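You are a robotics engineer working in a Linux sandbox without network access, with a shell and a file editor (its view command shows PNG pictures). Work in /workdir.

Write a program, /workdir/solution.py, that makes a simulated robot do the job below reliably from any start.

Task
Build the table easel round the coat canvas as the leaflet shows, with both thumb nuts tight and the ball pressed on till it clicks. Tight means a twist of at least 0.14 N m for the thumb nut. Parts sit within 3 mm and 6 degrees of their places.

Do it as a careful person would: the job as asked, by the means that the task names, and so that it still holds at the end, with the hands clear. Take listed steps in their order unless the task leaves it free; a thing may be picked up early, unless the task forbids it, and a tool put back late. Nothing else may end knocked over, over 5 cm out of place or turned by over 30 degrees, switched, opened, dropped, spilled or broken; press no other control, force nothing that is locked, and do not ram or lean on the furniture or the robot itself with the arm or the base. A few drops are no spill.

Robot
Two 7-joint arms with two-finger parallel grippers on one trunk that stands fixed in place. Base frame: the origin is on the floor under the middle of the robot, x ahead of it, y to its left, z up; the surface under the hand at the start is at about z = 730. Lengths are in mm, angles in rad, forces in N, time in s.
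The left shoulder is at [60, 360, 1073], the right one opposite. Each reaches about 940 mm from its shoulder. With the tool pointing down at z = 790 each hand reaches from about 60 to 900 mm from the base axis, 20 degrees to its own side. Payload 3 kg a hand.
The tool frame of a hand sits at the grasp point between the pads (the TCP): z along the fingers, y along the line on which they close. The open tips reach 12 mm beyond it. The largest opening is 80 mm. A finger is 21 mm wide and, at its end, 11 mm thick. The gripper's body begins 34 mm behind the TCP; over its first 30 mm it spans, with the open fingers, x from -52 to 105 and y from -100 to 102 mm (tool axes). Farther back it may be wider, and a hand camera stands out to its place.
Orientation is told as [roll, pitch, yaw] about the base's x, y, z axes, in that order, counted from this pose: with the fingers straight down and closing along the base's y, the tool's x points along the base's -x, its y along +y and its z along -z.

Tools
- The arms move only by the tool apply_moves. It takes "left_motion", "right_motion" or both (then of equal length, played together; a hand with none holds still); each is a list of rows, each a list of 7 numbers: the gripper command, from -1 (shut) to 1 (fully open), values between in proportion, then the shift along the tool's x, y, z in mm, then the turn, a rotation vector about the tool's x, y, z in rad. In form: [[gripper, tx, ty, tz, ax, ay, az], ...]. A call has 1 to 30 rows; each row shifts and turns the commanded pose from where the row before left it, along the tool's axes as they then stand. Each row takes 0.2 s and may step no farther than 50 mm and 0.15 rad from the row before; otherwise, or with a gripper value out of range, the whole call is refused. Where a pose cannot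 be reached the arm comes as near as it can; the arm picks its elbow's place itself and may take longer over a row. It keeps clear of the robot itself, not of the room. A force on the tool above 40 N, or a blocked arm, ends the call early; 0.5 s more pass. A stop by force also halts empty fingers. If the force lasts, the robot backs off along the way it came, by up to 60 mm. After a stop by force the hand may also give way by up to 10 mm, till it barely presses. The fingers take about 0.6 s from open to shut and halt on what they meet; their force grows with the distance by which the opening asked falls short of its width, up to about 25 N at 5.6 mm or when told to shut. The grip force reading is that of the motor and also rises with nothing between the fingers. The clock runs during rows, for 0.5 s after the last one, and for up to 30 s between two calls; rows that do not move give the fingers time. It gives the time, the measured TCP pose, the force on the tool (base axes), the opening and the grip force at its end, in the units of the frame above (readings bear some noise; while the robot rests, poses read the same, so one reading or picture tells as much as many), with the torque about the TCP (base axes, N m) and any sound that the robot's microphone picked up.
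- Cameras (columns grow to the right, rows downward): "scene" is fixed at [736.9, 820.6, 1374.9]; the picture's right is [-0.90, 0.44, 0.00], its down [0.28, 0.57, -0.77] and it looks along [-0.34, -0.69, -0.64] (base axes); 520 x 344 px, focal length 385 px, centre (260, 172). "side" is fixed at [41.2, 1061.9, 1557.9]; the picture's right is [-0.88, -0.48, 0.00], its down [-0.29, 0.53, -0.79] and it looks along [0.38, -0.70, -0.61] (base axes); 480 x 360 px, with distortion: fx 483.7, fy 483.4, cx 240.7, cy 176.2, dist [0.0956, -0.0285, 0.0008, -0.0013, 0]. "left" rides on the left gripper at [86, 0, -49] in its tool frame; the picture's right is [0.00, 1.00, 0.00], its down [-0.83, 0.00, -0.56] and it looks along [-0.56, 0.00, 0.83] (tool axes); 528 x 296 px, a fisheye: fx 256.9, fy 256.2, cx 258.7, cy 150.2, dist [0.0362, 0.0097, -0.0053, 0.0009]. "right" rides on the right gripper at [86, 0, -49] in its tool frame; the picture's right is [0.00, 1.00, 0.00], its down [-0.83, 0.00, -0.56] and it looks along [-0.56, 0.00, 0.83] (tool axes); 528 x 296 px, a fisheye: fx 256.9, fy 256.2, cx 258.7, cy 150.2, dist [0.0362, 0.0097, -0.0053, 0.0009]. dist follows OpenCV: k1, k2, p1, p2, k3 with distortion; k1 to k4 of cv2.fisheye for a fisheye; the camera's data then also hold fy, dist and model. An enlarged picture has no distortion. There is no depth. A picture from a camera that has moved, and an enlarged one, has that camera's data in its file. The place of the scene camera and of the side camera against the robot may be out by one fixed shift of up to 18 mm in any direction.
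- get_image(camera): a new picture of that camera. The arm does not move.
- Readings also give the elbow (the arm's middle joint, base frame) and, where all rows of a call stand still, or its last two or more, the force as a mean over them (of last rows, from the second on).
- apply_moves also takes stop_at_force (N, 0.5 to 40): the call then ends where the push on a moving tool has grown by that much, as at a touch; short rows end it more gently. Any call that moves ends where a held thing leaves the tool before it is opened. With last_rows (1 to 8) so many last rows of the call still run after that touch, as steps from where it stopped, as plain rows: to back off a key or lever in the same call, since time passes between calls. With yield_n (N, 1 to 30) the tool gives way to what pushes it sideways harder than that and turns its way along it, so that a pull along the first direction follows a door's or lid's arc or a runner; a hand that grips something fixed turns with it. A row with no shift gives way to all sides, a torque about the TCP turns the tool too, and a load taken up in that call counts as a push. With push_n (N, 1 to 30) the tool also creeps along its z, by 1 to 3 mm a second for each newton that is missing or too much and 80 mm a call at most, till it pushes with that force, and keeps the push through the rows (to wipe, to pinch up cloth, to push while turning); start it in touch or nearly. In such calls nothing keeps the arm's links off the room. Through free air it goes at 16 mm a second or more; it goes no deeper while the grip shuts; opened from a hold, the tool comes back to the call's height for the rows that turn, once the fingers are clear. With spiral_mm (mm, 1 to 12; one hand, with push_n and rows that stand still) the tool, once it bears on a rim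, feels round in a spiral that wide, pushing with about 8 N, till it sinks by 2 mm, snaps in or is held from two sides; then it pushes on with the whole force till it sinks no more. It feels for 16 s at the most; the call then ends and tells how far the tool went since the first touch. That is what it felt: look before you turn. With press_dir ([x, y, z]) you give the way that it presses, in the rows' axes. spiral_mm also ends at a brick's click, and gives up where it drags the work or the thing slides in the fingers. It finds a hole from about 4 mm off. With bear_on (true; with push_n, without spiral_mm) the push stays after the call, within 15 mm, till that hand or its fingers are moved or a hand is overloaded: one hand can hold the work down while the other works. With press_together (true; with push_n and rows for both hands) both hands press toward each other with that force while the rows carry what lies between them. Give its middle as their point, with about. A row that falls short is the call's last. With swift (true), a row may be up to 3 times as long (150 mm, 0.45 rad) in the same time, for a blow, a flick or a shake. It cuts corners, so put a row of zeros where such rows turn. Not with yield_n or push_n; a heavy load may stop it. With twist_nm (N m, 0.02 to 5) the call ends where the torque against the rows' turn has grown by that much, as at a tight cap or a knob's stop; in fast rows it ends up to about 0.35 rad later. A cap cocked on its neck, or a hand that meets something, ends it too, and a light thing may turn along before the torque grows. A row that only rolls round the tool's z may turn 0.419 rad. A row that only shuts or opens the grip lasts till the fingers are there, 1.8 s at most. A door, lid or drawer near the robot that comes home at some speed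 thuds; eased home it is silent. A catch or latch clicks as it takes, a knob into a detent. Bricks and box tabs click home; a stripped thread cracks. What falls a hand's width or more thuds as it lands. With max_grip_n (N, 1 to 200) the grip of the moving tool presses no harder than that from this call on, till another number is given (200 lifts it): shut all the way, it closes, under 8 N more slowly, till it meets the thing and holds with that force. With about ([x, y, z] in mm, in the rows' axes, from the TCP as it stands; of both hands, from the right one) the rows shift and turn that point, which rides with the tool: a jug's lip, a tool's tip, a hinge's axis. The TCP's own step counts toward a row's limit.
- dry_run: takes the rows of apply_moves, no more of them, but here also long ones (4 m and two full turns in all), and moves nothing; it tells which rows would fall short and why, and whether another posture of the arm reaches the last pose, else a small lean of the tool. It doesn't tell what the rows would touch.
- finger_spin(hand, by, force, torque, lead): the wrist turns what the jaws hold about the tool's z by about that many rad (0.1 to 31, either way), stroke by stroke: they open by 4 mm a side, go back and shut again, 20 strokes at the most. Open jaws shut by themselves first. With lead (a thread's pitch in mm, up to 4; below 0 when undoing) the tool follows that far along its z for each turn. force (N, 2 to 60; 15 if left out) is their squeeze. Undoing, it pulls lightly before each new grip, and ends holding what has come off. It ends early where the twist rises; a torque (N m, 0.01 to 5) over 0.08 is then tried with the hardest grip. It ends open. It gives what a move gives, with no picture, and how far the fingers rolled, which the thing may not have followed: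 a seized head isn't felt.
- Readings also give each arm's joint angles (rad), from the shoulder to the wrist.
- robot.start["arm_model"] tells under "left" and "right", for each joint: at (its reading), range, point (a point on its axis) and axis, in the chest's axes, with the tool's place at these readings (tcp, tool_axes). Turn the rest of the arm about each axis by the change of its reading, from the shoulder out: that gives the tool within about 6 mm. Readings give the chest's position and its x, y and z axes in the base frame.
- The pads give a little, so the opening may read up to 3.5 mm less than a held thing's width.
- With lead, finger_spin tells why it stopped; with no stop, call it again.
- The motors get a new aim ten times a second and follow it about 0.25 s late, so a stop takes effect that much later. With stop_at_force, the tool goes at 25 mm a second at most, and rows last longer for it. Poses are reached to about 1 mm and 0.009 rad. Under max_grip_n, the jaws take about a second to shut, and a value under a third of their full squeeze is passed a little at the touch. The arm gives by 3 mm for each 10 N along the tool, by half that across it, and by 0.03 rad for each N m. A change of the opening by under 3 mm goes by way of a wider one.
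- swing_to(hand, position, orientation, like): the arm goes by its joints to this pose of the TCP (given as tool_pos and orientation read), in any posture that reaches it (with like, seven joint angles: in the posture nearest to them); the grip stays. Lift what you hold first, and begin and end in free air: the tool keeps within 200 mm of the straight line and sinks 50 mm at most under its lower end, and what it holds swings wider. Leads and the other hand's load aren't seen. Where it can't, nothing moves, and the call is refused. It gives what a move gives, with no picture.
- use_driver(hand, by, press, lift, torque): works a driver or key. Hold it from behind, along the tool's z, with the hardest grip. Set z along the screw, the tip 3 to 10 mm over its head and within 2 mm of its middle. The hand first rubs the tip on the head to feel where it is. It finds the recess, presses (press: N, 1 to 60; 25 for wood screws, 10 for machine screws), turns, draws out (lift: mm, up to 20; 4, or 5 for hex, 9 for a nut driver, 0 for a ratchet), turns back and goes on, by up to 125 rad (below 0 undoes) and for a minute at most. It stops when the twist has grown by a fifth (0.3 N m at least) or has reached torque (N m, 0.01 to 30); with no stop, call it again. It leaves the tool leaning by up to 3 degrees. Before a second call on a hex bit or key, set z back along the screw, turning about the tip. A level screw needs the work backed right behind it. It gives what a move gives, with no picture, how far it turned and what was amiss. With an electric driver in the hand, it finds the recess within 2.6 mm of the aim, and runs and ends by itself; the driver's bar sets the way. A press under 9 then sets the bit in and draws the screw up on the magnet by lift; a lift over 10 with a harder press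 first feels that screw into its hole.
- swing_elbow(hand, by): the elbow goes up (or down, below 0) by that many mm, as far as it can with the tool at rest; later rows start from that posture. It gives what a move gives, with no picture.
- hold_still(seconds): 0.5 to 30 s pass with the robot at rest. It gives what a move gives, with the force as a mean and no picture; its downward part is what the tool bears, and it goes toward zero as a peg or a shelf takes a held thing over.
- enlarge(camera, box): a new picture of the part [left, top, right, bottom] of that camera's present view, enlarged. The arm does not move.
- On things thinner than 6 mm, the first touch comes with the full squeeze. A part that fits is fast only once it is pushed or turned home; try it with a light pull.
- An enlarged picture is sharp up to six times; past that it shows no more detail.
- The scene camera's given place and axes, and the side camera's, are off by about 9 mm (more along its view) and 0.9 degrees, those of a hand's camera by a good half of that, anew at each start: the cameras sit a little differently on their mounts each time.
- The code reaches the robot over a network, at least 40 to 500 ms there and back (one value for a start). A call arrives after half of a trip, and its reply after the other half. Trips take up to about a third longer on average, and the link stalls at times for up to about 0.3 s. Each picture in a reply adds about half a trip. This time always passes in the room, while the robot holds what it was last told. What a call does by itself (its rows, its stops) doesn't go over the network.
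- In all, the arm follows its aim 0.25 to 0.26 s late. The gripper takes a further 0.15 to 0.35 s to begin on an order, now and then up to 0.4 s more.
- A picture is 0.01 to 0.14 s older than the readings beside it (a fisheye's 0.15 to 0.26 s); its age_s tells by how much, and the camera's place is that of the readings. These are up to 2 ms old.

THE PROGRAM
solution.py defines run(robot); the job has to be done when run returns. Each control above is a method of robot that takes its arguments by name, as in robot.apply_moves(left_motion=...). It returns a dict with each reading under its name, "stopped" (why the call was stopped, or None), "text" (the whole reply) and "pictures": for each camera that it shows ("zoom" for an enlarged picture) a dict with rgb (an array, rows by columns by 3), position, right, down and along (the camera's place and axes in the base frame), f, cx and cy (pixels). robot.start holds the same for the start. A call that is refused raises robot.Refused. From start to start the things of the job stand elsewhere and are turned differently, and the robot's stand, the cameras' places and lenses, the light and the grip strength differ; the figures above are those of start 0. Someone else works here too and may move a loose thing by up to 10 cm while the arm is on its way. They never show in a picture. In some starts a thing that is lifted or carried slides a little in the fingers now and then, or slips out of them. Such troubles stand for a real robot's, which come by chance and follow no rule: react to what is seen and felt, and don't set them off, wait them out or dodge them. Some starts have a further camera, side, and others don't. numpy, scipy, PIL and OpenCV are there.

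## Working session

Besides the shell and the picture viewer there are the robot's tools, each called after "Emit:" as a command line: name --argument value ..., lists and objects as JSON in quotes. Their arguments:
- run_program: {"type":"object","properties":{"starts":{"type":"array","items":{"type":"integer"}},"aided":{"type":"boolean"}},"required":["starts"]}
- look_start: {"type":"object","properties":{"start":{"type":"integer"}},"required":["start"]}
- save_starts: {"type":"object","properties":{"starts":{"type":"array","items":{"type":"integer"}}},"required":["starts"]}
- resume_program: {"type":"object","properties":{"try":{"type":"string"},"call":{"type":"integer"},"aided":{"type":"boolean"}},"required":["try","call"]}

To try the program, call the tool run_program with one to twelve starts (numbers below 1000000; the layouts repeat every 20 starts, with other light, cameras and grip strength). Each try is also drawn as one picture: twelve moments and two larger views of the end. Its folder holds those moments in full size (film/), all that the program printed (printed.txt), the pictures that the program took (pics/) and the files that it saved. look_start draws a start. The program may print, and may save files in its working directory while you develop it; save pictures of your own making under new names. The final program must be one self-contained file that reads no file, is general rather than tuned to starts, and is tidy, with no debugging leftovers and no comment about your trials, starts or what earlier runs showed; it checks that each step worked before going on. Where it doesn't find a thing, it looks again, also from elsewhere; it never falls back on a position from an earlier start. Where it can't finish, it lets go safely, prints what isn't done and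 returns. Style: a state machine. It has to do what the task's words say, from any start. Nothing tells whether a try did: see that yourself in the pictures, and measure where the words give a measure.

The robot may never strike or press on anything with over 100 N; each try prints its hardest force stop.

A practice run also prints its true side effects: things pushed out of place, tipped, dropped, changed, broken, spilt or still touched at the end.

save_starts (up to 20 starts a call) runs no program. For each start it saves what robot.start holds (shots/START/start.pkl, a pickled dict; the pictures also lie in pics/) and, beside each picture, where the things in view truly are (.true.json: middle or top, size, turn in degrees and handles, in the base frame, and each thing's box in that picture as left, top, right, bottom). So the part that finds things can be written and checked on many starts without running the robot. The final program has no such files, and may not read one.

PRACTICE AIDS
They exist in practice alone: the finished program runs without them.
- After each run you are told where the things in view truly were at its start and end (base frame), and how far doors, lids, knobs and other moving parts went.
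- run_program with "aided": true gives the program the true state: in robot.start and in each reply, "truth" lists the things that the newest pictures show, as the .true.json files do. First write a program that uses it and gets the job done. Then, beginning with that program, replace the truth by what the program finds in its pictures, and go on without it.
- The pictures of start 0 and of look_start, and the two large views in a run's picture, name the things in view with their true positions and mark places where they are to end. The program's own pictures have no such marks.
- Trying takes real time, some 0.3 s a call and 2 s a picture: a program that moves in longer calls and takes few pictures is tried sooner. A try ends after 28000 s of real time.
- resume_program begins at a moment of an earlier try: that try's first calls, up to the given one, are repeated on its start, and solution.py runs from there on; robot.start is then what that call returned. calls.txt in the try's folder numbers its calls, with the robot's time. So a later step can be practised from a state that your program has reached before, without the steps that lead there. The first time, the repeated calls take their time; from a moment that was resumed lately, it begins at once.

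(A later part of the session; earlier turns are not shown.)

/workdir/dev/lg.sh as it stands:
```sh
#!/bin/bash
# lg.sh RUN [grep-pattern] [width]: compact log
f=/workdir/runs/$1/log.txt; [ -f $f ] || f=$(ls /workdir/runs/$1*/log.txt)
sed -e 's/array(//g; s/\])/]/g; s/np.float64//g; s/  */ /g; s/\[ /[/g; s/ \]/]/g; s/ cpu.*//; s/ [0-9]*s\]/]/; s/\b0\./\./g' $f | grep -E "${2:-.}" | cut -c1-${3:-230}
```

```bash
cd /workdir; F='box \[|easel \[|joint|shares|knob|hole'; dev/lg.sh 041_start112 '.' 190 | grep -vE "$F" | grep -m1 -B12 -A9 "slipped"; ls runs/041_start112/ck | tail -28 | head -8; grep -E "^(2[6-9][0-9]|30[0-9]) " runs/041_start112/replies.txt | awk '{print $1,$2}' | paste -sd' '; ls runs/041_start112/pics | sed -n '120,128p'
```

```text
[290] released [.5 . .] 22.6
[291] == right_peg VERIFY
[295] locate [-.09 -.04 -.19 .86 -1.51 .06] .87 152
[295] == right_peg NEXT_STEP
[295] == left_peg FIND
[308] lay flat peg 1.21 .73 (.92, .93)
[308] part [708.31 369.89 737.16 8.32 89.73 8.57] plan direct left 1.79 2.82 grip [10.17 . 39. -. -110. -.] z [-.34 -. -.94] 28.7
[308] == left_peg PICK
[316] last look [-.17 .02 .03 .3 -.02 .] .93 66
[319] closed 11.3 12.7 [-.58 -.31 -.88 .18 .04 .17] [-.3 .2 .6]
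[320] == left_peg CARRY
[320] route direct 1.06 z [.28 -.81 -.51] x [-.95 -.32 -.03] 22.7 2
[326] TROUBLE the peg slipped out of the fingers
[326] == left_peg RECOVER
[327] TROUBLE the left arm did not get there: stopped in row 2 (left hand): the held thing left the tool; the commanded pose is now the measured one
[327] == left_peg RECOVER
[335] == left_peg FIND
[404] TROUBLE no peg is in sight
[404] == left_peg RECOVER
[404] == left_peg FIND
[472] TROUBLE no peg is in sight
[472] == left_peg RECOVER
0285_right_peg_CONFIRM.pkl
0291_right_peg_VERIFY.pkl
0295_left_peg_FIND.pkl
0295_right_peg_NEXT_STEP.pkl
0308_left_peg_PICK.pkl
0320_left_peg_CARRY.pkl
0326_left_peg_RECOVER.pkl
0327_left_peg_RECOVER.pkl
260 enlarge 261 apply_moves 262 apply_moves 263 apply_moves 264 apply_moves 265 swing_to 266 swing_to 267 swing_to 268 swing_to 269 hold_still 270 enlarge 271 swing_to 272 swing_to 273 hold_still 274 enlarge 275 swing_to 276 hold_still 277 enlarge 278 swing_to 279 hold_still 280 enlarge 281 enlarge 282 apply_moves 283 apply_moves 284 apply_moves 285 apply_moves 286 hold_still 287 enlarge 288 enlarge 289 enlarge 290 apply_moves 291 apply_moves 292 hold_still 293 enlarge 294 enlarge 295 enlarge 296 swing_to 297 swing_to 298 swing_to 299 swing_to 300 swing_to 301 swing_to 302 hold_still 303 enlarge 304 swing_to 305 swing_to 306 swing_to 307 hold_still 308 enlarge 309 apply_moves
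121_zoom.png
133_zoom.json
133_zoom.png
137_zoom.json
137_zoom.png
143_zoom.json
143_zoom.png
148_zoom.json
148_zoom.png
```

View /workdir/runs/041_start112/film.png

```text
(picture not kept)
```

```bash
cd /workdir; wc -l src/*.py; cat src/f_search.py
```

```text
   233 src/a_geometry.py
   153 src/b_parts.py
   330 src/c_vision.py
   309 src/d_arms.py
   332 src/e_world.py
   367 src/f_search.py
   265 src/g_scout.py
   427 src/h_grips.py
   158 src/i_steps.py
   256 src/j_handling.py
   523 src/k_builder.py
  3353 total
# ---------------------------------------------------------------------------
# Finding things: by colour and outline first, then by their edges
# ---------------------------------------------------------------------------

MATERIAL = {'box': 'walnut', 'upright': 'beech', 'ledge': 'beech', 'rail': 'beech', 'mast': 'beech',
            'drawer': 'beech', 'clamp': 'walnut', 'ball': 'walnut', 'peg': 'brass', 'nut': 'brass',
            'pot': 'blue', 'brush': 'red'}
# Hue range (degrees in the plane of log red/green and log green/blue) and least saturation.
HUES = {'beech': (28, 78, 0.09), 'walnut': (2, 52, 0.10), 'brass': (60, 135, 0.17), 'blue': (195, 275, 0.13),
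        'red': (-25, 60, 0.15)}
MAT_TINT = np.array([-0.30, 0.03, -0.78])      # the mat against the table: two hues and brightness
# The directions, in its own axes, that may point up when a part lies about.
RESTS = {'box': [Z], 'upright': [Y], 'ledge': [Z, -Z, X, -X], 'rail': [Z, -Z, X], 'mast': [X, Y],
         'drawer': [Z, -Z, Y, -Y], 'clamp': [Z - 0.14 * X, 0.15 * X - Z, X, -X, Y, -Y],
         'ball': [Z, -Z, X, X + Z, X - Z], 'peg': [Z, -Z, X], 'nut': [Z, -Z, X, X + Z],
         'pot': [Z, -Z, X, 2 * Z + X], 'brush': [Z]}
ROUND = {'peg': Z, 'nut': Z, 'ball': Z, 'pot': Z, 'brush': Y}


def ramp(values, low, high):
    return np.clip((values - low) / (high - low), 0, 1)


def tints(view):
    log = np.log(cv2.GaussianBlur(view.rgb.astype(np.float32), (0, 0), 0.8) + 6)
    return np.dstack([log[..., 0] - log[..., 1], log[..., 1] - log[..., 2], log.mean(2)])


def pixel_grid(view, step=1):
    return np.dstack(np.meshgrid(*[np.arange(0, n, step) for n in view.size])).astype(float)


def paint(view, mask, shape, pose, corner=(0, 0)):
    """Mark a shape's outline in a mask whose first pixel is the view's pixel `corner`."""
    for vertices in shape.solids:
        world = apply(pose, vertices)
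        if ((world - view.eye) @ view.pose[:3, 2] > 2).any():
            pixels = np.clip(view.project(world) - corner, -2e4, 2e4)
            cv2.fillConvexPoly(mask, cv2.convexHull(np.round(8 * pixels).astype(np.int32)), 1, shift=3)
    return mask


class Colours:
    """How much each pixel of a view looks like each material, where it may show a loose part."""

    def __init__(self, world, view, known):
        self.view = view
        ground = view.at_height(pixel_grid(view, 4), world.mat.pose[2, 3] - MAT_THICKNESS)
        table = world.on_table(ground) & ((ground - view.eye) @ view.pose[:3, 2] > 0)
        self.free = cv2.resize(table.astype(np.uint8), tuple(view.size), interpolation=cv2.INTER_NEAREST)
        for shape, pose in (*view.screens, *known):
            self.set_aside(shape, pose)
        tint = tints(view)
        on_mat = world.floor(ground) > ground[..., 2] + 1
        glare = view.rgb[..., 0] > 250
        whites = (tint[::4, ::4] - on_mat[..., None] * MAT_TINT)[(self.free > glare)[::4, ::4]]
        white = np.median(whites, 0) if len(whites) > 50 else np.array([0.15, 0.12, 5.1])
        for width in (0.15, 0.08, 0.05, 0.05):
            weight = np.exp(-0.5 * (((whites - white) / (width, width, 0.5)) ** 2).sum(1))
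            white = (weight @ whites + 1e-3 * white) / (weight.sum() + 1e-3)
        tint -= white
        hue, depth = np.arctan2(tint[..., 1], tint[..., 0]) / DEG, np.hypot(tint[..., 0], tint[..., 1])
        self.like = {}                     # from 0 to 255
        for material, (low, high, least) in HUES.items():
            off = np.abs(hue - (low + high) / 2)
            likely = ramp(np.minimum(off, np.abs(360 - off)) - (high - low) / 2, 6, -6) * ramp(depth / least, 0.6, 1.4)
            if material == 'walnut':
                likely *= ramp(tint[..., 2], 0.0, -0.25)
            self.like[material] = (255 * likely).astype(np.uint8)
        # In glare the hue is lost. Beech is then what is yellowish or lies on the mat; white on the table tells nothing.
        on_mat = cv2.resize(cv2.erode(on_mat.astype(np.uint8), None), tuple(view.size), interpolation=cv2.INTER_NEAREST)
        pale = glare & ((tint[..., 1] > 0.07) | (on_mat > 0))
        self.like['beech'][pale] = 255
        self.free[(view.rgb[..., 1] > 250) & ~pale] = 0

    def set_aside(self, shape, pose):
        taken = paint(self.view, np.zeros_like(self.free), shape, pose)
        self.free &= 1 - cv2.dilate(taken, np.ones((5, 5), np.uint8))

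    def cover(self, kind, pose):
        """Area and colour share (mm^2) within a part's outline, and in a band round it."""
        view, shape = self.view, SHAPES[kind]
        scale = view.scale(apply(pose, shape.centre))
        band, pixels = int(max(3, 4 * scale)), view.project(apply(pose, shape.vertices))
        low = np.clip(pixels.min(0) - band - 2, 0, view.size).astype(int)
        high = np.clip(pixels.max(0) + band + 3, 0, view.size).astype(int)
        if (high <= low).any():
            return np.zeros(4)
        window = np.s_[low[1]:high[1], low[0]:high[0]]
        free, likely = self.free[window] > 0, self.like[MATERIAL[kind]][window] / 255
        if kind in ('drawer', 'box'):
            likely = np.maximum(likely, self.like['brass'][window] / 255)
        outside = 1 - paint(view, np.zeros(free.shape, np.uint8), shape, pose, low)
        away = cv2.distanceTransform(outside, cv2.DIST_L2, 3)
        inside, round_it = free & (away == 0), free & (away > 1.1) & (away <= band + 1)
        return np.array([inside.sum(), likely[inside].sum(), round_it.sum(), likely[round_it].sum()]) / scale ** 2


def colour_match(kind, pose, colours):
    """Near 1 where the part's colour fills its outline and ends there."""
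    area, filled, band, spilt = sum(c.cover(kind, pose) for c in colours)
    return filled / (area + 30) - spilt / (band + 30)


def plan_view(colours, material, points):
    """How much the material shows at a sheet of points, over all views."""
    total, weights = 0, 0.05
    for c in colours:
        pixels = c.view.project_sheet(points)
        steep = unit(c.view.eye - points[::4, ::4])[..., 2].astype(np.float32)
        weight = sample(c.free, pixels) * c.view.contains(pixels) * cv2.resize(steep ** 4, points.shape[1::-1])
        total, weights = total + weight * sample(c.like[material], pixels) / 255, weights + weight
    return (total / weights).astype(np.float32)


def grid_step(kind):
    return 4.0 if SHAPES[kind].radius > 45 else 2.5


@functools.lru_cache(maxsize=None)
def footprints(kind):
    """For each way a part can lie: its pose over its middle, that middle's height, and a template."""
    shape, step, found = SHAPES[kind], grid_step(kind), []
    middle = shape.cloud.mean(0)
    half = int((shape.radius + 14) / step)
    lifts = (0, 8) if kind in ('upright', 'mast', 'brush') else (0,)      # these may lie on rests
    for rest, (up, lift) in enumerate(itertools.product(RESTS[kind], lifts)):
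        upright = kind in ROUND and abs(unit(up) @ ROUND[kind]) > 0.99
        for yaw in np.linspace(0, 2 * np.pi, 1 if upright else 36 if shape.radius > 45 else 12, endpoint=False):
            pose = frame(R=rot(yaw * Z) @ swing(up, Z)) @ frame(-middle)
            mask = np.zeros((2 * half + 1,) * 2, np.uint8)
            for vertices in shape.solids:
                corners = np.round(8 * (apply(pose, vertices)[:, 1::-1] / step + half)).astype(np.int32)
                cv2.fillConvexPoly(mask, cv2.convexHull(corners), 1, shift=3)
            band = cv2.dilate(mask, np.ones((3, 3), np.uint8), iterations=int(8 / step)) - mask
            template = (mask / mask.sum() - band / band.sum()).astype(np.float32)
            found.append((rest, pose, lift - apply(pose, shape.vertices)[:, 2].min(), template))
    return found


def guesses(world, kind, colours, middle, half, places):
    """Likely poses of a part within a rectangle, in lists that share one place."""
    axes = [np.arange(m - h, m + h, grid_step(kind)) for m, h in zip(middle, half)]
    ground = np.dstack([*np.meshgrid(*axes, indexing='ij'), np.zeros((len(axes[0]), len(axes[1])))])
    ground[..., 2] = cv2.dilate(world.floor(ground), np.ones((5, 5), np.uint8))
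    sheets, peaks = {}, []
    for rest, pose, height, template in footprints(kind):
        lift = 4 * round(height / 4)
        if lift not in sheets:
            sheets[lift] = plan_view(colours, MATERIAL[kind], ground + lift * Z)
        scores = cv2.matchTemplate(np.pad(sheets[lift], len(template) // 2), template, cv2.TM_CCORR)
        for _ in range(places):
            i, j = np.unravel_index(scores.argmax(), scores.shape)
            peaks.append((scores[i, j], rest, shifted(pose, ground[i, j] + height * Z)))
            scores[max(i - 7, 0):i + 8, max(j - 7, 0):j + 8] = -1
    found, shape = [], SHAPES[kind]
    for score, rest, pose in sorted(peaks, key=lambda peak: -peak[0]):
        here = apply(pose, shape.centre)
        place = next((p for p in found if np.linalg.norm((p[0] - here)[:2]) < max(18, 0.4 * shape.radius)), None)
        if not place and len(found) < places and score > 0.25:
            found.append((here, score, [(rest, pose)]))
        elif place and score > 0.65 * place[1]:
            alike = [other for r, other in place[2] if r == rest]
            if len(alike) < 4 and all(gap(other, pose)[1] > 1.0 for other in alike):
                place[2].append((rest, pose))
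    return [[pose for _, pose in poses] for _, _, poses in found]


def best_views(views, point, count):
    """The views that show a point largest."""
    seen = [view for view in views if view.contains(view.project(point), 10) and not view.hidden(point[None])[0]]
    return sorted(seen, key=lambda view: -view.scale(point))[:count]


def turn_ball(pose, views):
    """The ball turned about its middle till its hole is where the views show a dark spot in a ring, if they do."""
    middle, count = apply(pose, BALL_MIDDLE * Z), 2000
    heights, spins, round_it = np.linspace(-1, 1, count), 2.39996 * np.arange(count), np.arange(8) * np.pi / 4
    outs = np.column_stack([np.sqrt(1 - heights ** 2) * np.cos(spins), np.sqrt(1 - heights ** 2) * np.sin(spins), heights])
    across = unit(np.cross(outs, (0.6, 0.8, 0.01)))
    ring = np.cos(round_it)[:, None] * across[:, None] + np.sin(round_it)[:, None] * np.cross(outs, across)[:, None]
    mouths, scores = middle + BALL_MIDDLE * outs, np.zeros(count)
    for view in views:
        hole, collar = (sample(tints(view)[..., 2], view.project(mouths[:, None] + r * ring)) for r in (2.2, 5.6))
        seen = (outs @ unit(view.eye - middle) > 0.35) & view.contains(view.project(mouths)) & ~view.hidden(mouths + outs)
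        scores += seen * (collar.min(1) - hole.max(1))
    note('hole', scores.max(), outs[scores.argmax()])  # dev
    if scores.max() < 0.5:
        return pose
    return nudge(pose, middle, np.r_[0, 0, 0, rotvec(swing(-pose[:3, 2], outs[scores.argmax()]))])


def turn_drawer(pose, views):
    """The drawer turned end for end, if the views show the brass of its knob at the other end."""
    shape, middle = SHAPES['drawer'], frame(TRAY_MIDDLE)
    ends, brass = [pose, pose @ middle @ turn(np.pi * Z) @ inv(middle)], np.zeros(2)
    cap = np.array(list(itertools.product((-2.5, 0, 2.5), (-2.5, 0, 2.5), [8])))
    for view in views:
        yellow = tints(view)[..., 1]
        wood = np.median(sample(yellow, view.project(apply(pose @ middle, np.outer(np.arange(-50, 51, 10), X)))[None]))
        for i, end in enumerate(ends):
            points = apply(frame(apply(end, KNOB), swing(Z, view.eye - apply(end, KNOB))), cap)
            seen = view.contains(view.project(points), 3) & ~view.hidden(points, [(shape, end)])
            brass[i] += np.clip(sample(yellow, view.project(points)[None])[0] - wood - 0.2, -0.2, 0.5) @ seen
    note('knob', brass)  # dev
    return ends[brass.argmax()]


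def right_way_round(kind, pose, views):
    """The pose after a look at the ball's hole or the drawer's knob, of which the outline tells little."""
    return {'ball': turn_ball, 'drawer': turn_drawer}[kind](pose, views) if kind in ('ball', 'drawer') else pose


def lookalikes(kind, pose, views):
    """The pose, and others in which the part would show much the same outline."""
    shape = SHAPES[kind]
    if kind == 'ball':
        return [pose, turn_ball(pose, views)]
    middle = frame(TRAY_MIDDLE if kind == 'drawer' else shape.cloud.mean(0))
    turns = [np.pi * X] if kind in ROUND else [np.pi * X, np.pi * Y, np.pi * Z]
    turns += [np.pi / 2 * Z, -np.pi / 2 * Z] * (kind in ('clamp', 'upright'))
    poses = [pose] + [pose @ middle @ turn(vector) @ inv(middle) for vector in turns]
    length = np.eye(3)[np.ptp(shape.vertices, axis=0).argmax()]
    return poses + [pose @ frame(d * length) for d in (-6, 6) if shape.radius > 45]


def identify(world, kind, poses, colours, others):
    """Fit each guess of how a part lies; gives the best one's score and pose."""
    shape = SHAPES[kind]
    views = best_views([c.view for c in colours], apply(poses[0], shape.centre), 4)
    others = [(s, T) for s, T in others
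              if any(screened(view.eye, apply(poses[0], shape.vertices), [(s, T)]).any() for view in views)]

    def rating(pose):
        share, count = agreement(shape, pose, views, others)
        lift = world.lift(shape, pose)
        return share + colour_match(kind, pose, colours) - 0.05 * max(-lift - 2, lift - 10, 0), share * count

    def ranked(poses, reaches):
        poses = [fit(shape, pose, views, reaches, (6, 6, 5, 0.2, 0.2, 0.25), others) for pose in poses]
        scores, supports = np.array([rating(pose) for pose in poses]).T
        return [(scores[i] / 2, poses[i]) for i in np.argsort(-scores - 0.6 * supports / (supports.max() + 1))]

    poses = [pose for _, pose in ranked(poses, (6, 4, 3, 2, 1.5))]
    poses = [pose for _, pose in ranked(lookalikes(kind, poses[0], views) + poses[1:3], (3, 2, 1.5, 1))]
    return ranked([turn_drawer(pose, views) if kind == 'drawer' else pose for pose in poses[:2]], (1.5, 1, 0.7, 0.7))[0]


def find_parts(world, kinds, views, known, middle, half, hint=None):
    """Look for parts of the listed kinds within a rectangle; gives (kind, pose) of those found.

    known lists the solids that are accounted for; hint is a thing as it was last seen.
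    Large parts are settled first.
    """
    known, found = list(known), []
    colours = [Colours(world, view, known) for view in views]
    for group in (('box',), ('drawer', 'ledge'), ('rail', 'upright'), ('mast', 'clamp', 'pot'),
                  ('brush',), ('nut', 'peg', 'ball')):
        wanted, rated = [kind for kind in kinds if kind in group], []
        for kind in set(wanted):
            places = 1 + sum(MATERIAL[other] == MATERIAL[kind] for other in wanted)
            starts = guesses(world, kind, colours, middle, half, places)
            if hint and hint.kind == kind:
                starts = [[hint.pose, *poses] for poses in starts[:1]] + starts[1:] or [[hint.pose]]
            for poses in starts:
                rated.append((*identify(world, kind, poses, colours, known), kind))
        for score, pose, kind in sorted(rated, key=lambda entry: -entry[0]):
            if kind in wanted and score > 0.5 and colour_match(kind, pose, colours) > 0.35:
                wanted.remove(kind)
                found.append((kind, pose))
                known.append((SHAPES[kind], pose))
                for c in colours:
                    c.set_aside(SHAPES[kind], pose)
    return found


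def lay_flat(world, kind, pose, views, others):
    """The nearest pose in which a part lies squarely on the table, if the pictures allow it; else its own."""
    shape, up = SHAPES[kind], pose[2, :3]
    rests = [*unit(RESTS[kind]), *np.eye(3), *-np.eye(3)]
    if kind in ROUND:
        rests = [ROUND[kind], -ROUND[kind], unit(up * (1 - ROUND[kind]))]
    rest = max(rests, key=lambda rest: rest @ up)
    if rest @ up < (0.85 if kind == 'ball' else 0.97):
        return pose
    flat = nudge(pose, apply(pose, shape.centre), np.r_[0, 0, 0, rotvec(swing(pose[:3, :3] @ rest, Z))])
    lift = world.lift(shape, flat)
    flat = fit(shape, shifted(flat, -lift * (lift < 4) * Z), views, (1.5, 1, 0.7),
               (3, 3, 0.2 if lift < 4 else 2, 0.001, 0.001, 0.1), others)
    shares = [agreement(shape, T, views, others, 0.8)[0] for T in (flat, pose)]
    note('lay flat', kind, np.degrees(np.arccos(min(rest @ up, 1))), lift, tuple(shares))  # dev
    return flat if shares[0] > shares[1] - 0.04 else pose


def find_mat(views):
    """The pose of the one large green rectangle on the table, or None."""
    step = 6.0
    axes = np.arange(0, 1300, step), np.arange(-900, 900, step)
    ground = np.dstack([*np.meshgrid(*axes, indexing='ij'), np.full((len(axes[0]), len(axes[1])), TABLE_HEIGHT)])
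    total, weights = 0, 0.01
    for view in views:
        pixels = view.project_sheet(ground)
        free = np.zeros(view.rgb.shape[:2], np.uint8)
        for shape, pose in view.screens:
            paint(view, free, shape, pose)
        weight = view.contains(pixels) * (1.0 - sample(free, pixels))
        tint = sample(tints(view), pixels)
        tint -= np.median(tint[weight > 0], 0)
        total, weights = total + weight * ramp(tint[..., 0], -0.12, -0.24) * (tint[..., 2] < 0), weights + weight
    green, best = (total / weights).astype(np.float32), (0.3, None)
    square = np.dstack(np.meshgrid(*[np.arange(-72, 73) * step] * 2, indexing='ij'))
    for yaw in np.arange(-88, 90, 2) * DEG:
        out = (np.abs(square @ rot(yaw * Z)[:2, :2]) - MAT_HALF).max(2)
        inner, outer = (out < 0) & (out > -25), (out > 0) & (out < 25)
        scores = cv2.filter2D(green, -1, (inner / inner.sum() - outer / outer.sum()).astype(np.float32))
        if scores.max() > best[0]:
            place = ground[np.unravel_index(scores.argmax(), scores.shape)]
            best = scores.max(), frame(place + MAT_THICKNESS * Z, rot(yaw * Z))
    return best[1]


def face_points(x, *patches):
    """Points on an upright face, for patches given as (y values, z values)."""
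    return np.array([(x, y, z) for ys, zs in patches for y in ys for z in zs], float)


# The dark and the blank places of the two printed things.
PRINTS = {
    'leaflet': (apply(PAGE, face_points(0, ((-148, -120, -92), (30, 55, 78)), ((142, 160, 178), (220,)),
                                        ((22, 40, 55), (32,)), ((40,), (55, 70)), ((-80,), (147,)))),
                apply(PAGE, face_points(0, ((-170, -70), (30, 55, 78)), ((142, 160, 178), (197, 250)),
                                        ((0, 80), (32, 70)), ((-108, -52), (147,))))),
    'canvas': (face_points(-8, ((-16, 0, 16), (25, 45, 62)), ((-9, 9), (92, 104))),
               face_points(-8, ((-43, 43), (25, 50, 75, 130)), ((-28, 28), (135,))))}


def find_print(kind, views, around, reach, others=()):
    """The pose of a printed thing that stands within reach (x, y, yaw) of a pose, and its edges' score."""
    dark, blank = PRINTS[kind]
    signs = np.r_[np.full(len(dark), -1 / len(dark)), np.full(len(blank), 1 / len(blank))]
    shifts = np.array(list(itertools.product(*[np.arange(-r, r + 1, 6.0) for r in reach[:2]], [0])))
    lights = [cv2.GaussianBlur(tints(view)[..., 2], (0, 0), 2.0) for view in views]
    rated = []
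    for yaw in np.arange(-reach[2], reach[2] + 1, 3) * DEG:
        points = apply(around, shifts[:, None] + np.vstack([dark, blank]) @ rot(yaw * Z).T)
        scores = 0
        for view, light in zip(views, lights):
            pixels = view.project_sheet(points)
            seen, values = view.contains(pixels), sample(light, pixels)
            mean = (values * seen).sum(1, keepdims=True) / (seen.sum(1, keepdims=True) + 1e-6)
            scores = scores + (np.clip(values - mean, -0.4, 0.4) * seen) @ signs
        rated.append((scores.max(), around @ frame(shifts[scores.argmax()], rot(yaw * Z))))
    shape, fitted = SHAPES[kind], []
    poses = [pose for _, pose in sorted(rated, key=lambda entry: -entry[0])[:3]]
    tries = [(pose, (8, 6, 4, 3, 2, 1.5, 1)) for pose in poses]
    tries += [(pose, (3, 2, 1.5, 1)) for pose in scan(shape, poses[0], slides(poses[0], Z, 18, 0.25), views, others)]
    for pose, reaches in tries:
        pose = fit(shape, pose, views, reaches, (10, 10, 0.3, 0.002, 0.002, 0.1), others)
        fitted.append((agreement(shape, pose, views, others, 1.0)[0], pose))
    return max(fitted, key=lambda entry: entry[0])


def find_canvas(views, expected, least, others=()):
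    """The pose of the canvas standing at or round the expected one, if that share of its edges is seen; or None."""
    share, pose = max((find_print('canvas', views, expected, reach, others) for reach in ((6, 6, 0), (126, 126, 45))),
                      key=lambda entry: entry[0])
    return pose if share > least else None
```

```bash
cd /workdir; cat src/g_scout.py
```

```text
# ---------------------------------------------------------------------------
# Looking about with the hands' cameras
# ---------------------------------------------------------------------------

LOOSE = ('upright', 'upright', 'peg', 'peg', 'ledge', 'rail', 'nut', 'nut', 'mast', 'clamp', 'ball',
         'drawer', 'pot', 'brush')
CANVAS_STAND = frame((130, -275, 0))                   # on the mat
# Where the cameras stand over the mat, for each hand.
STATIONS = (((-240, 170), (-10, 170), (-130, -40)), ((-240, -300), (-10, -310), (-130, -140)))
# The views that tell how a camera sits on its hand: azimuth, elevation, distance.
ROUND_THE_BOX = ((-60, 50, 270), (-75, 30, 180), (0, 30, 270), (0, 55, 160), (75, 30, 180), (60, 50, 270), (0, 84, 270))


def direction(azimuth, elevation):
    """From a thing toward a viewer; azimuth 0 is the robot's side of it (degrees)."""
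    a, e = azimuth * DEG, elevation * DEG
    return np.array([-np.cos(a) * np.cos(e), np.sin(a) * np.cos(e), np.sin(e)])


def outline_points(thing):
    return apply(thing.pose, thing.shape.cloud[::1 + len(thing.shape.cloud) // 40])


class Scout:
    """Finds the things on the table and keeps their poses up to date."""

    def __init__(self, rig, world):
        self.rig, self.world = rig, world
        self.box = None
        self.sweeps = 0

    def take_turn(self, arm):
        """Send the other arm out of the way."""
        park(self.world, self.rig.other(arm))
        return arm

    def nearer_arm(self, point):
        return min(self.rig.arms, key=lambda arm: np.linalg.norm(arm.chain.points[1] - point))

    def first_look(self):
        """Find the mat from high up."""
        world, views = self.world, []
        for arm in self.rig.arms:
            arm.move(shifted(arm.pose, 60 * Z), pace=20)
        for ahead, aside in ((400, 260), (500, 340), (300, 200)):
            for arm in self.rig.arms[::-1]:
                travel(world, arm, frame((ahead, 0, TABLE_HEIGHT + 500) + aside * arm.outward, TOOL_DOWN)
                       @ turn(0.1 * Y))
            for arm, y in itertools.product(self.rig.arms, (-260, 260)):
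                views.append(arm.picture(arm.pose[:3, 3] * (1, 1, 0) + (220, y, TABLE_HEIGHT), 900))
            pose = find_mat(views)
            if pose is not None:
                world.mat = world.add('mat', pose)
                world.add('room', pose)
                return views
        raise Trouble('the work mat is not in sight')

    def sweep(self):
        """Pictures of the whole table, from other places each time."""
        views, phase = [], 2.4 * self.sweeps
        stray = 70 * min(self.sweeps, 1) * np.array([np.cos(phase), np.sin(phase)])
        self.sweeps += 1
        for arm, stations in zip(self.rig.arms, STATIONS):
            self.take_turn(arm)
            for station in stations:
                pose = frame(apply(self.world.mat.pose, (*(station + stray), 400)) + 86 * X, TOOL_DOWN) @ turn(0.12 * Y)
                inward = unit((arm.chain.points[1] - pose[:3, 3]) * (1, 1, 0))
                choices = [shifted(pose, d * inward) for d in range(0, 400, 15)]
                pose = choices[np.argmin(np.maximum(arm.chain.solve(np.array(choices))[1], 1.0))]
                if try_travel(self.world, arm, pose):
                    views += [arm.picture(pose[:3, 3] + (50, y, -400), 470) for y in (-170, 170)]
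        return views

    def by_camera(self, views):
        return [[view for view in views if view.camera is arm.camera] for arm in self.rig.arms]

    def line_up_cameras(self, views):
        """A first guess of how the cameras sit: each is shifted till both show the mat in one place."""
        poses = [find_mat(own) if own else None for own in self.by_camera(views)]
        if all(pose is not None for pose in poses):
            mat = self.world.mat.pose = between(*poses, 0.5)
            for own, pose in zip(self.by_camera(views), poses):
                own[0].camera.offset = own[0].camera.offset @ frame((mat - pose)[:3, 3] @ own[0].pose[:3, :3])
                for view in own:
                    view.correct()

    def table_area(self):
        return apply(self.world.mat.pose, (70, -110, 0)), (300, 560)

    def find_prints(self, views):
        """Set out the room, the leaflet and the canvas anew round the mat; tells whether they were seen."""
        world, mat = self.world, self.world.mat.pose
        canvas = find_canvas(views, mat @ CANVAS_STAND, 0.5)
        if canvas is None:
            return False
        world.forget('room', 'leaflet', 'canvas')
        world.add('room', mat)
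        world.add('leaflet', find_print('leaflet', views, mat @ frame((240, 0, -MAT_THICKNESS)), (72, 150, 21))[1])
        world.add('canvas', canvas)
        return True

    def views_from(self, arm, stations, things, size):
        """Pictures of some things, from as near as the hand gets to each azimuth, elevation and distance."""
        points, views = np.vstack([outline_points(thing) for thing in things]), []
        self.take_turn(arm)
        for azimuth, elevation, distance in stations:
            wish = direction(azimuth, elevation)
            if go_and_see(self.world, arm, points, distance,
                          lambda directions: 3 * np.linalg.norm(directions - wish, axis=1), things):
                views.append(arm.picture((points.min(0) + points.max(0)) / 2, size))
        return views

    def survey(self):
        """Find everything, and calibrate the cameras on it."""
        world = self.world
        for arm in self.rig.arms:
            arm.camera = Camera()
        first, views = self.first_look(), []
        for _ in range(3):
            views += self.sweep()
            self.line_up_cameras(views)
            calibrate([world.mat], views, (16, 12, 10, 8, 6, 4, 3, 2))
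            for view in first:
                view.correct()
            found = self.find_prints(views + first) and find_parts(
                world, ['box'], views + first, world.screens(), *self.table_area())
            note('fixed', p6(world.mat.pose), found and len(found), len(views))  # dev
            if found:
                break
            snap('fixed', views + first, [(SHAPES['mat'], world.mat.pose)])  # dev
        else:
            raise Trouble('the box or the canvas is not in sight')
        self.box = world.add('box', level(found[0][1]))
        for arm in self.rig.arms[::-1]:
            views += self.views_from(arm, ROUND_THE_BOX, [self.box], 290)
        calibrate([world.mat, self.box], views, (10, 8, 6, 5, 4, 3, 3, 2, 2, 1.5))
        shares = [agreement(self.box.shape, self.box.pose, own, within=0.7)[0] for own in self.by_camera(views)]
        note('calibrated', tuple(shares))  # dev
        if min(shares) < 0.75 - 0.04 * self.sweeps:
            raise Trouble('the two cameras do not agree about the box')
        self.find_prints(views)
        self.add_found(views, *self.table_area())
        sturdy = [part for part in world.loose() if MATERIAL.get(part.kind) == 'beech']
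        calibrate([world.mat, self.box, *sturdy], views, (3, 2, 2, 1.5, 1, 1))
        self.search_blind_spots(views)

    def missing(self):
        return list((Counter(LOOSE) - Counter(thing.kind for thing in self.world.things)).elements())

    def add_found(self, views, middle, half):
        """Add the missing parts that the views show in a rectangle; those found make the rest easier to tell."""
        found = True
        while found and self.missing():
            found = find_parts(self.world, self.missing(), views, self.world.screens(), middle, half)
            for kind, pose in found:
                self.world.add(kind, pose)

    def search_blind_spots(self, views):
        """While parts are missing, look at the places that the views show worst."""
        world, (middle, half) = self.world, self.table_area()
        spots = middle + [(x, y, 0) for x in range(-half[0], half[0], 20) for y in range(-half[1], half[1], 20)]
        reach = np.min([np.linalg.norm(spots - arm.chain.points[1], axis=1) for arm in self.rig.arms], 0)
        spots = spots[world.on_table(spots) & (reach < 900)] + 6 * Z
        spots = spots[~screened(middle + 1e5 * Z, spots, self.world.screens())]
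        shown = np.linalg.norm(spots - self.box.centre, axis=1) / 400
        for _ in range(4):
            if not self.missing():
                return
            for view in views:
                seen = view.contains(view.project(spots), 10) & ~view.hidden(spots, self.world.screens())
                shown += seen * unit(view.eye - spots)[:, 2] ** 2
            patch = np.linalg.norm(spots - spots[shown.argmin()], axis=1) < 80
            shown[patch] += 1.5
            views = self.look_round(spots[patch], 300, 260)
            self.add_found(views, spots[patch].mean(0), (130, 130))

    def look_round(self, points, size, distance, but=()):
        """Two pictures of some points, from well separated directions if the hand gets there."""
        views, middle = [], points.mean(0)
        arm = self.take_turn(self.nearer_arm(middle))

        def dislike(directions):
            cost = 0.4 * np.abs(directions[:, 2] - (0.9 if views else 0.62))
            return cost + sum(5 * np.maximum(directions @ unit(view.eye - middle) - 0.62, 0) for view in views)

        for _ in range(2):
            if go_and_see(self.world, arm, points, distance, dislike, but, elevations=(84, 68, 54, 41)):
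                views.append(arm.picture(middle, size))
        return views

    def inspect(self, part):
        """Look closely at a loose part and renew its pose; gives the views, or None if it is gone."""
        radius = part.shape.radius
        views = self.look_round(outline_points(part), 2 * radius + 50, max(170, 2.6 * radius), [part])
        others = self.world.screens(part)
        if part.kind == 'canvas':
            share, pose = find_print('canvas', views, self.world.stood(part.pose), (6, 6, 3), others)
            found = [('canvas', pose)] * bool(share > 0.6)
        else:
            kinds = ['peg', 'nut'] if MATERIAL[part.kind] == 'brass' else [part.kind]
            found = [(kind, lay_flat(self.world, kind, pose, views, others)) for kind, pose in
                     find_parts(self.world, kinds, views, others, part.centre, (radius + 30,) * 2, part)]
        if not found:
            return None
        before = part.centre
        part.kind, part.pose = found[0]
        for near in self.world.loose():
            if 0 < np.linalg.norm(near.centre - part.centre) < radius + near.shape.radius + 30:
                near.pose = fit(near.shape, near.pose, views, (3, 2, 1.5, 1), (1.5, 1.5, 0.3, 0.003, 0.003, 0.02),
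                                self.world.screens(near))
        return views if np.linalg.norm(part.centre - before) < 15 else self.inspect(part)

    def take_stock(self):
        """Forget where the loose parts were, and find them all anew."""
        views = self.sweep()
        self.world.things = [thing for thing in self.world.things if thing.built_in or thing.kind == 'canvas']
        self.add_found(views, *self.table_area())
        self.search_blind_spots(views)

    def look_for(self, part):
        """Forget where a part was, and search round that place."""
        if part.kind == 'canvas':
            return self.look_for_canvas(part)
        self.world.things.remove(part)
        middle = np.r_[part.centre[:2], self.world.floor(part.centre)]
        patch = middle + [(x, y, 10) for x in range(-90, 91, 45) for y in range(-90, 91, 45)]
        self.add_found(self.look_round(patch, 420, 330), middle, (190, 190))

    def look_for_canvas(self, canvas):
        """Search from the front for the canvas standing upright, round its last place and round its stand."""
        for place in (self.world.stood(canvas.pose), self.world.mat.pose @ CANVAS_STAND):
            canvas.pose = place
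            views = self.views_from(self.nearer_arm(canvas.centre), ((-35, 35, 380), (35, 35, 380)), [canvas], 430)
            snap('canvas', views, [(canvas.shape, place)])  # dev
            pose = find_canvas(views, place, 0.6, self.world.screens(canvas))
            if pose is not None:
                canvas.pose = self.world.stood(pose)
                return

    def find_box(self):
        """The box's pose, searched for round its last place."""
        middle = self.box.pose[:3, 3]
        patch = middle + [(x, y, 30) for x in (-130, 0, 130) for y in (-130, 0, 130)]
        views = self.look_round(patch, 560, 420, self.world.standing())
        others = [(part.shape, part.pose) for part in self.world.loose()]
        for _, pose in find_parts(self.world, ['box'], views, others, middle, (220, 220), self.box):
            return level(shifted(pose, (middle[2] - pose[2, 3]) * Z))
        raise Trouble('the box is not in sight')

    def find(self, kind, near):
        """A loose part of a kind, freshly seen, with the views of it."""
        swept = False
        for _ in range(6):
            parts = [part for part in self.world.loose() if part.kind == kind]
            if parts:
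                part = min(parts, key=lambda part: np.linalg.norm(part.centre - near))
                views = self.inspect(part)
                if not views:
                    self.look_for(part)
                elif part.kind == kind:
                    return part, views
            elif not swept:
                swept = True
                self.take_stock()
        raise Trouble(f'no {kind} is in sight')
```

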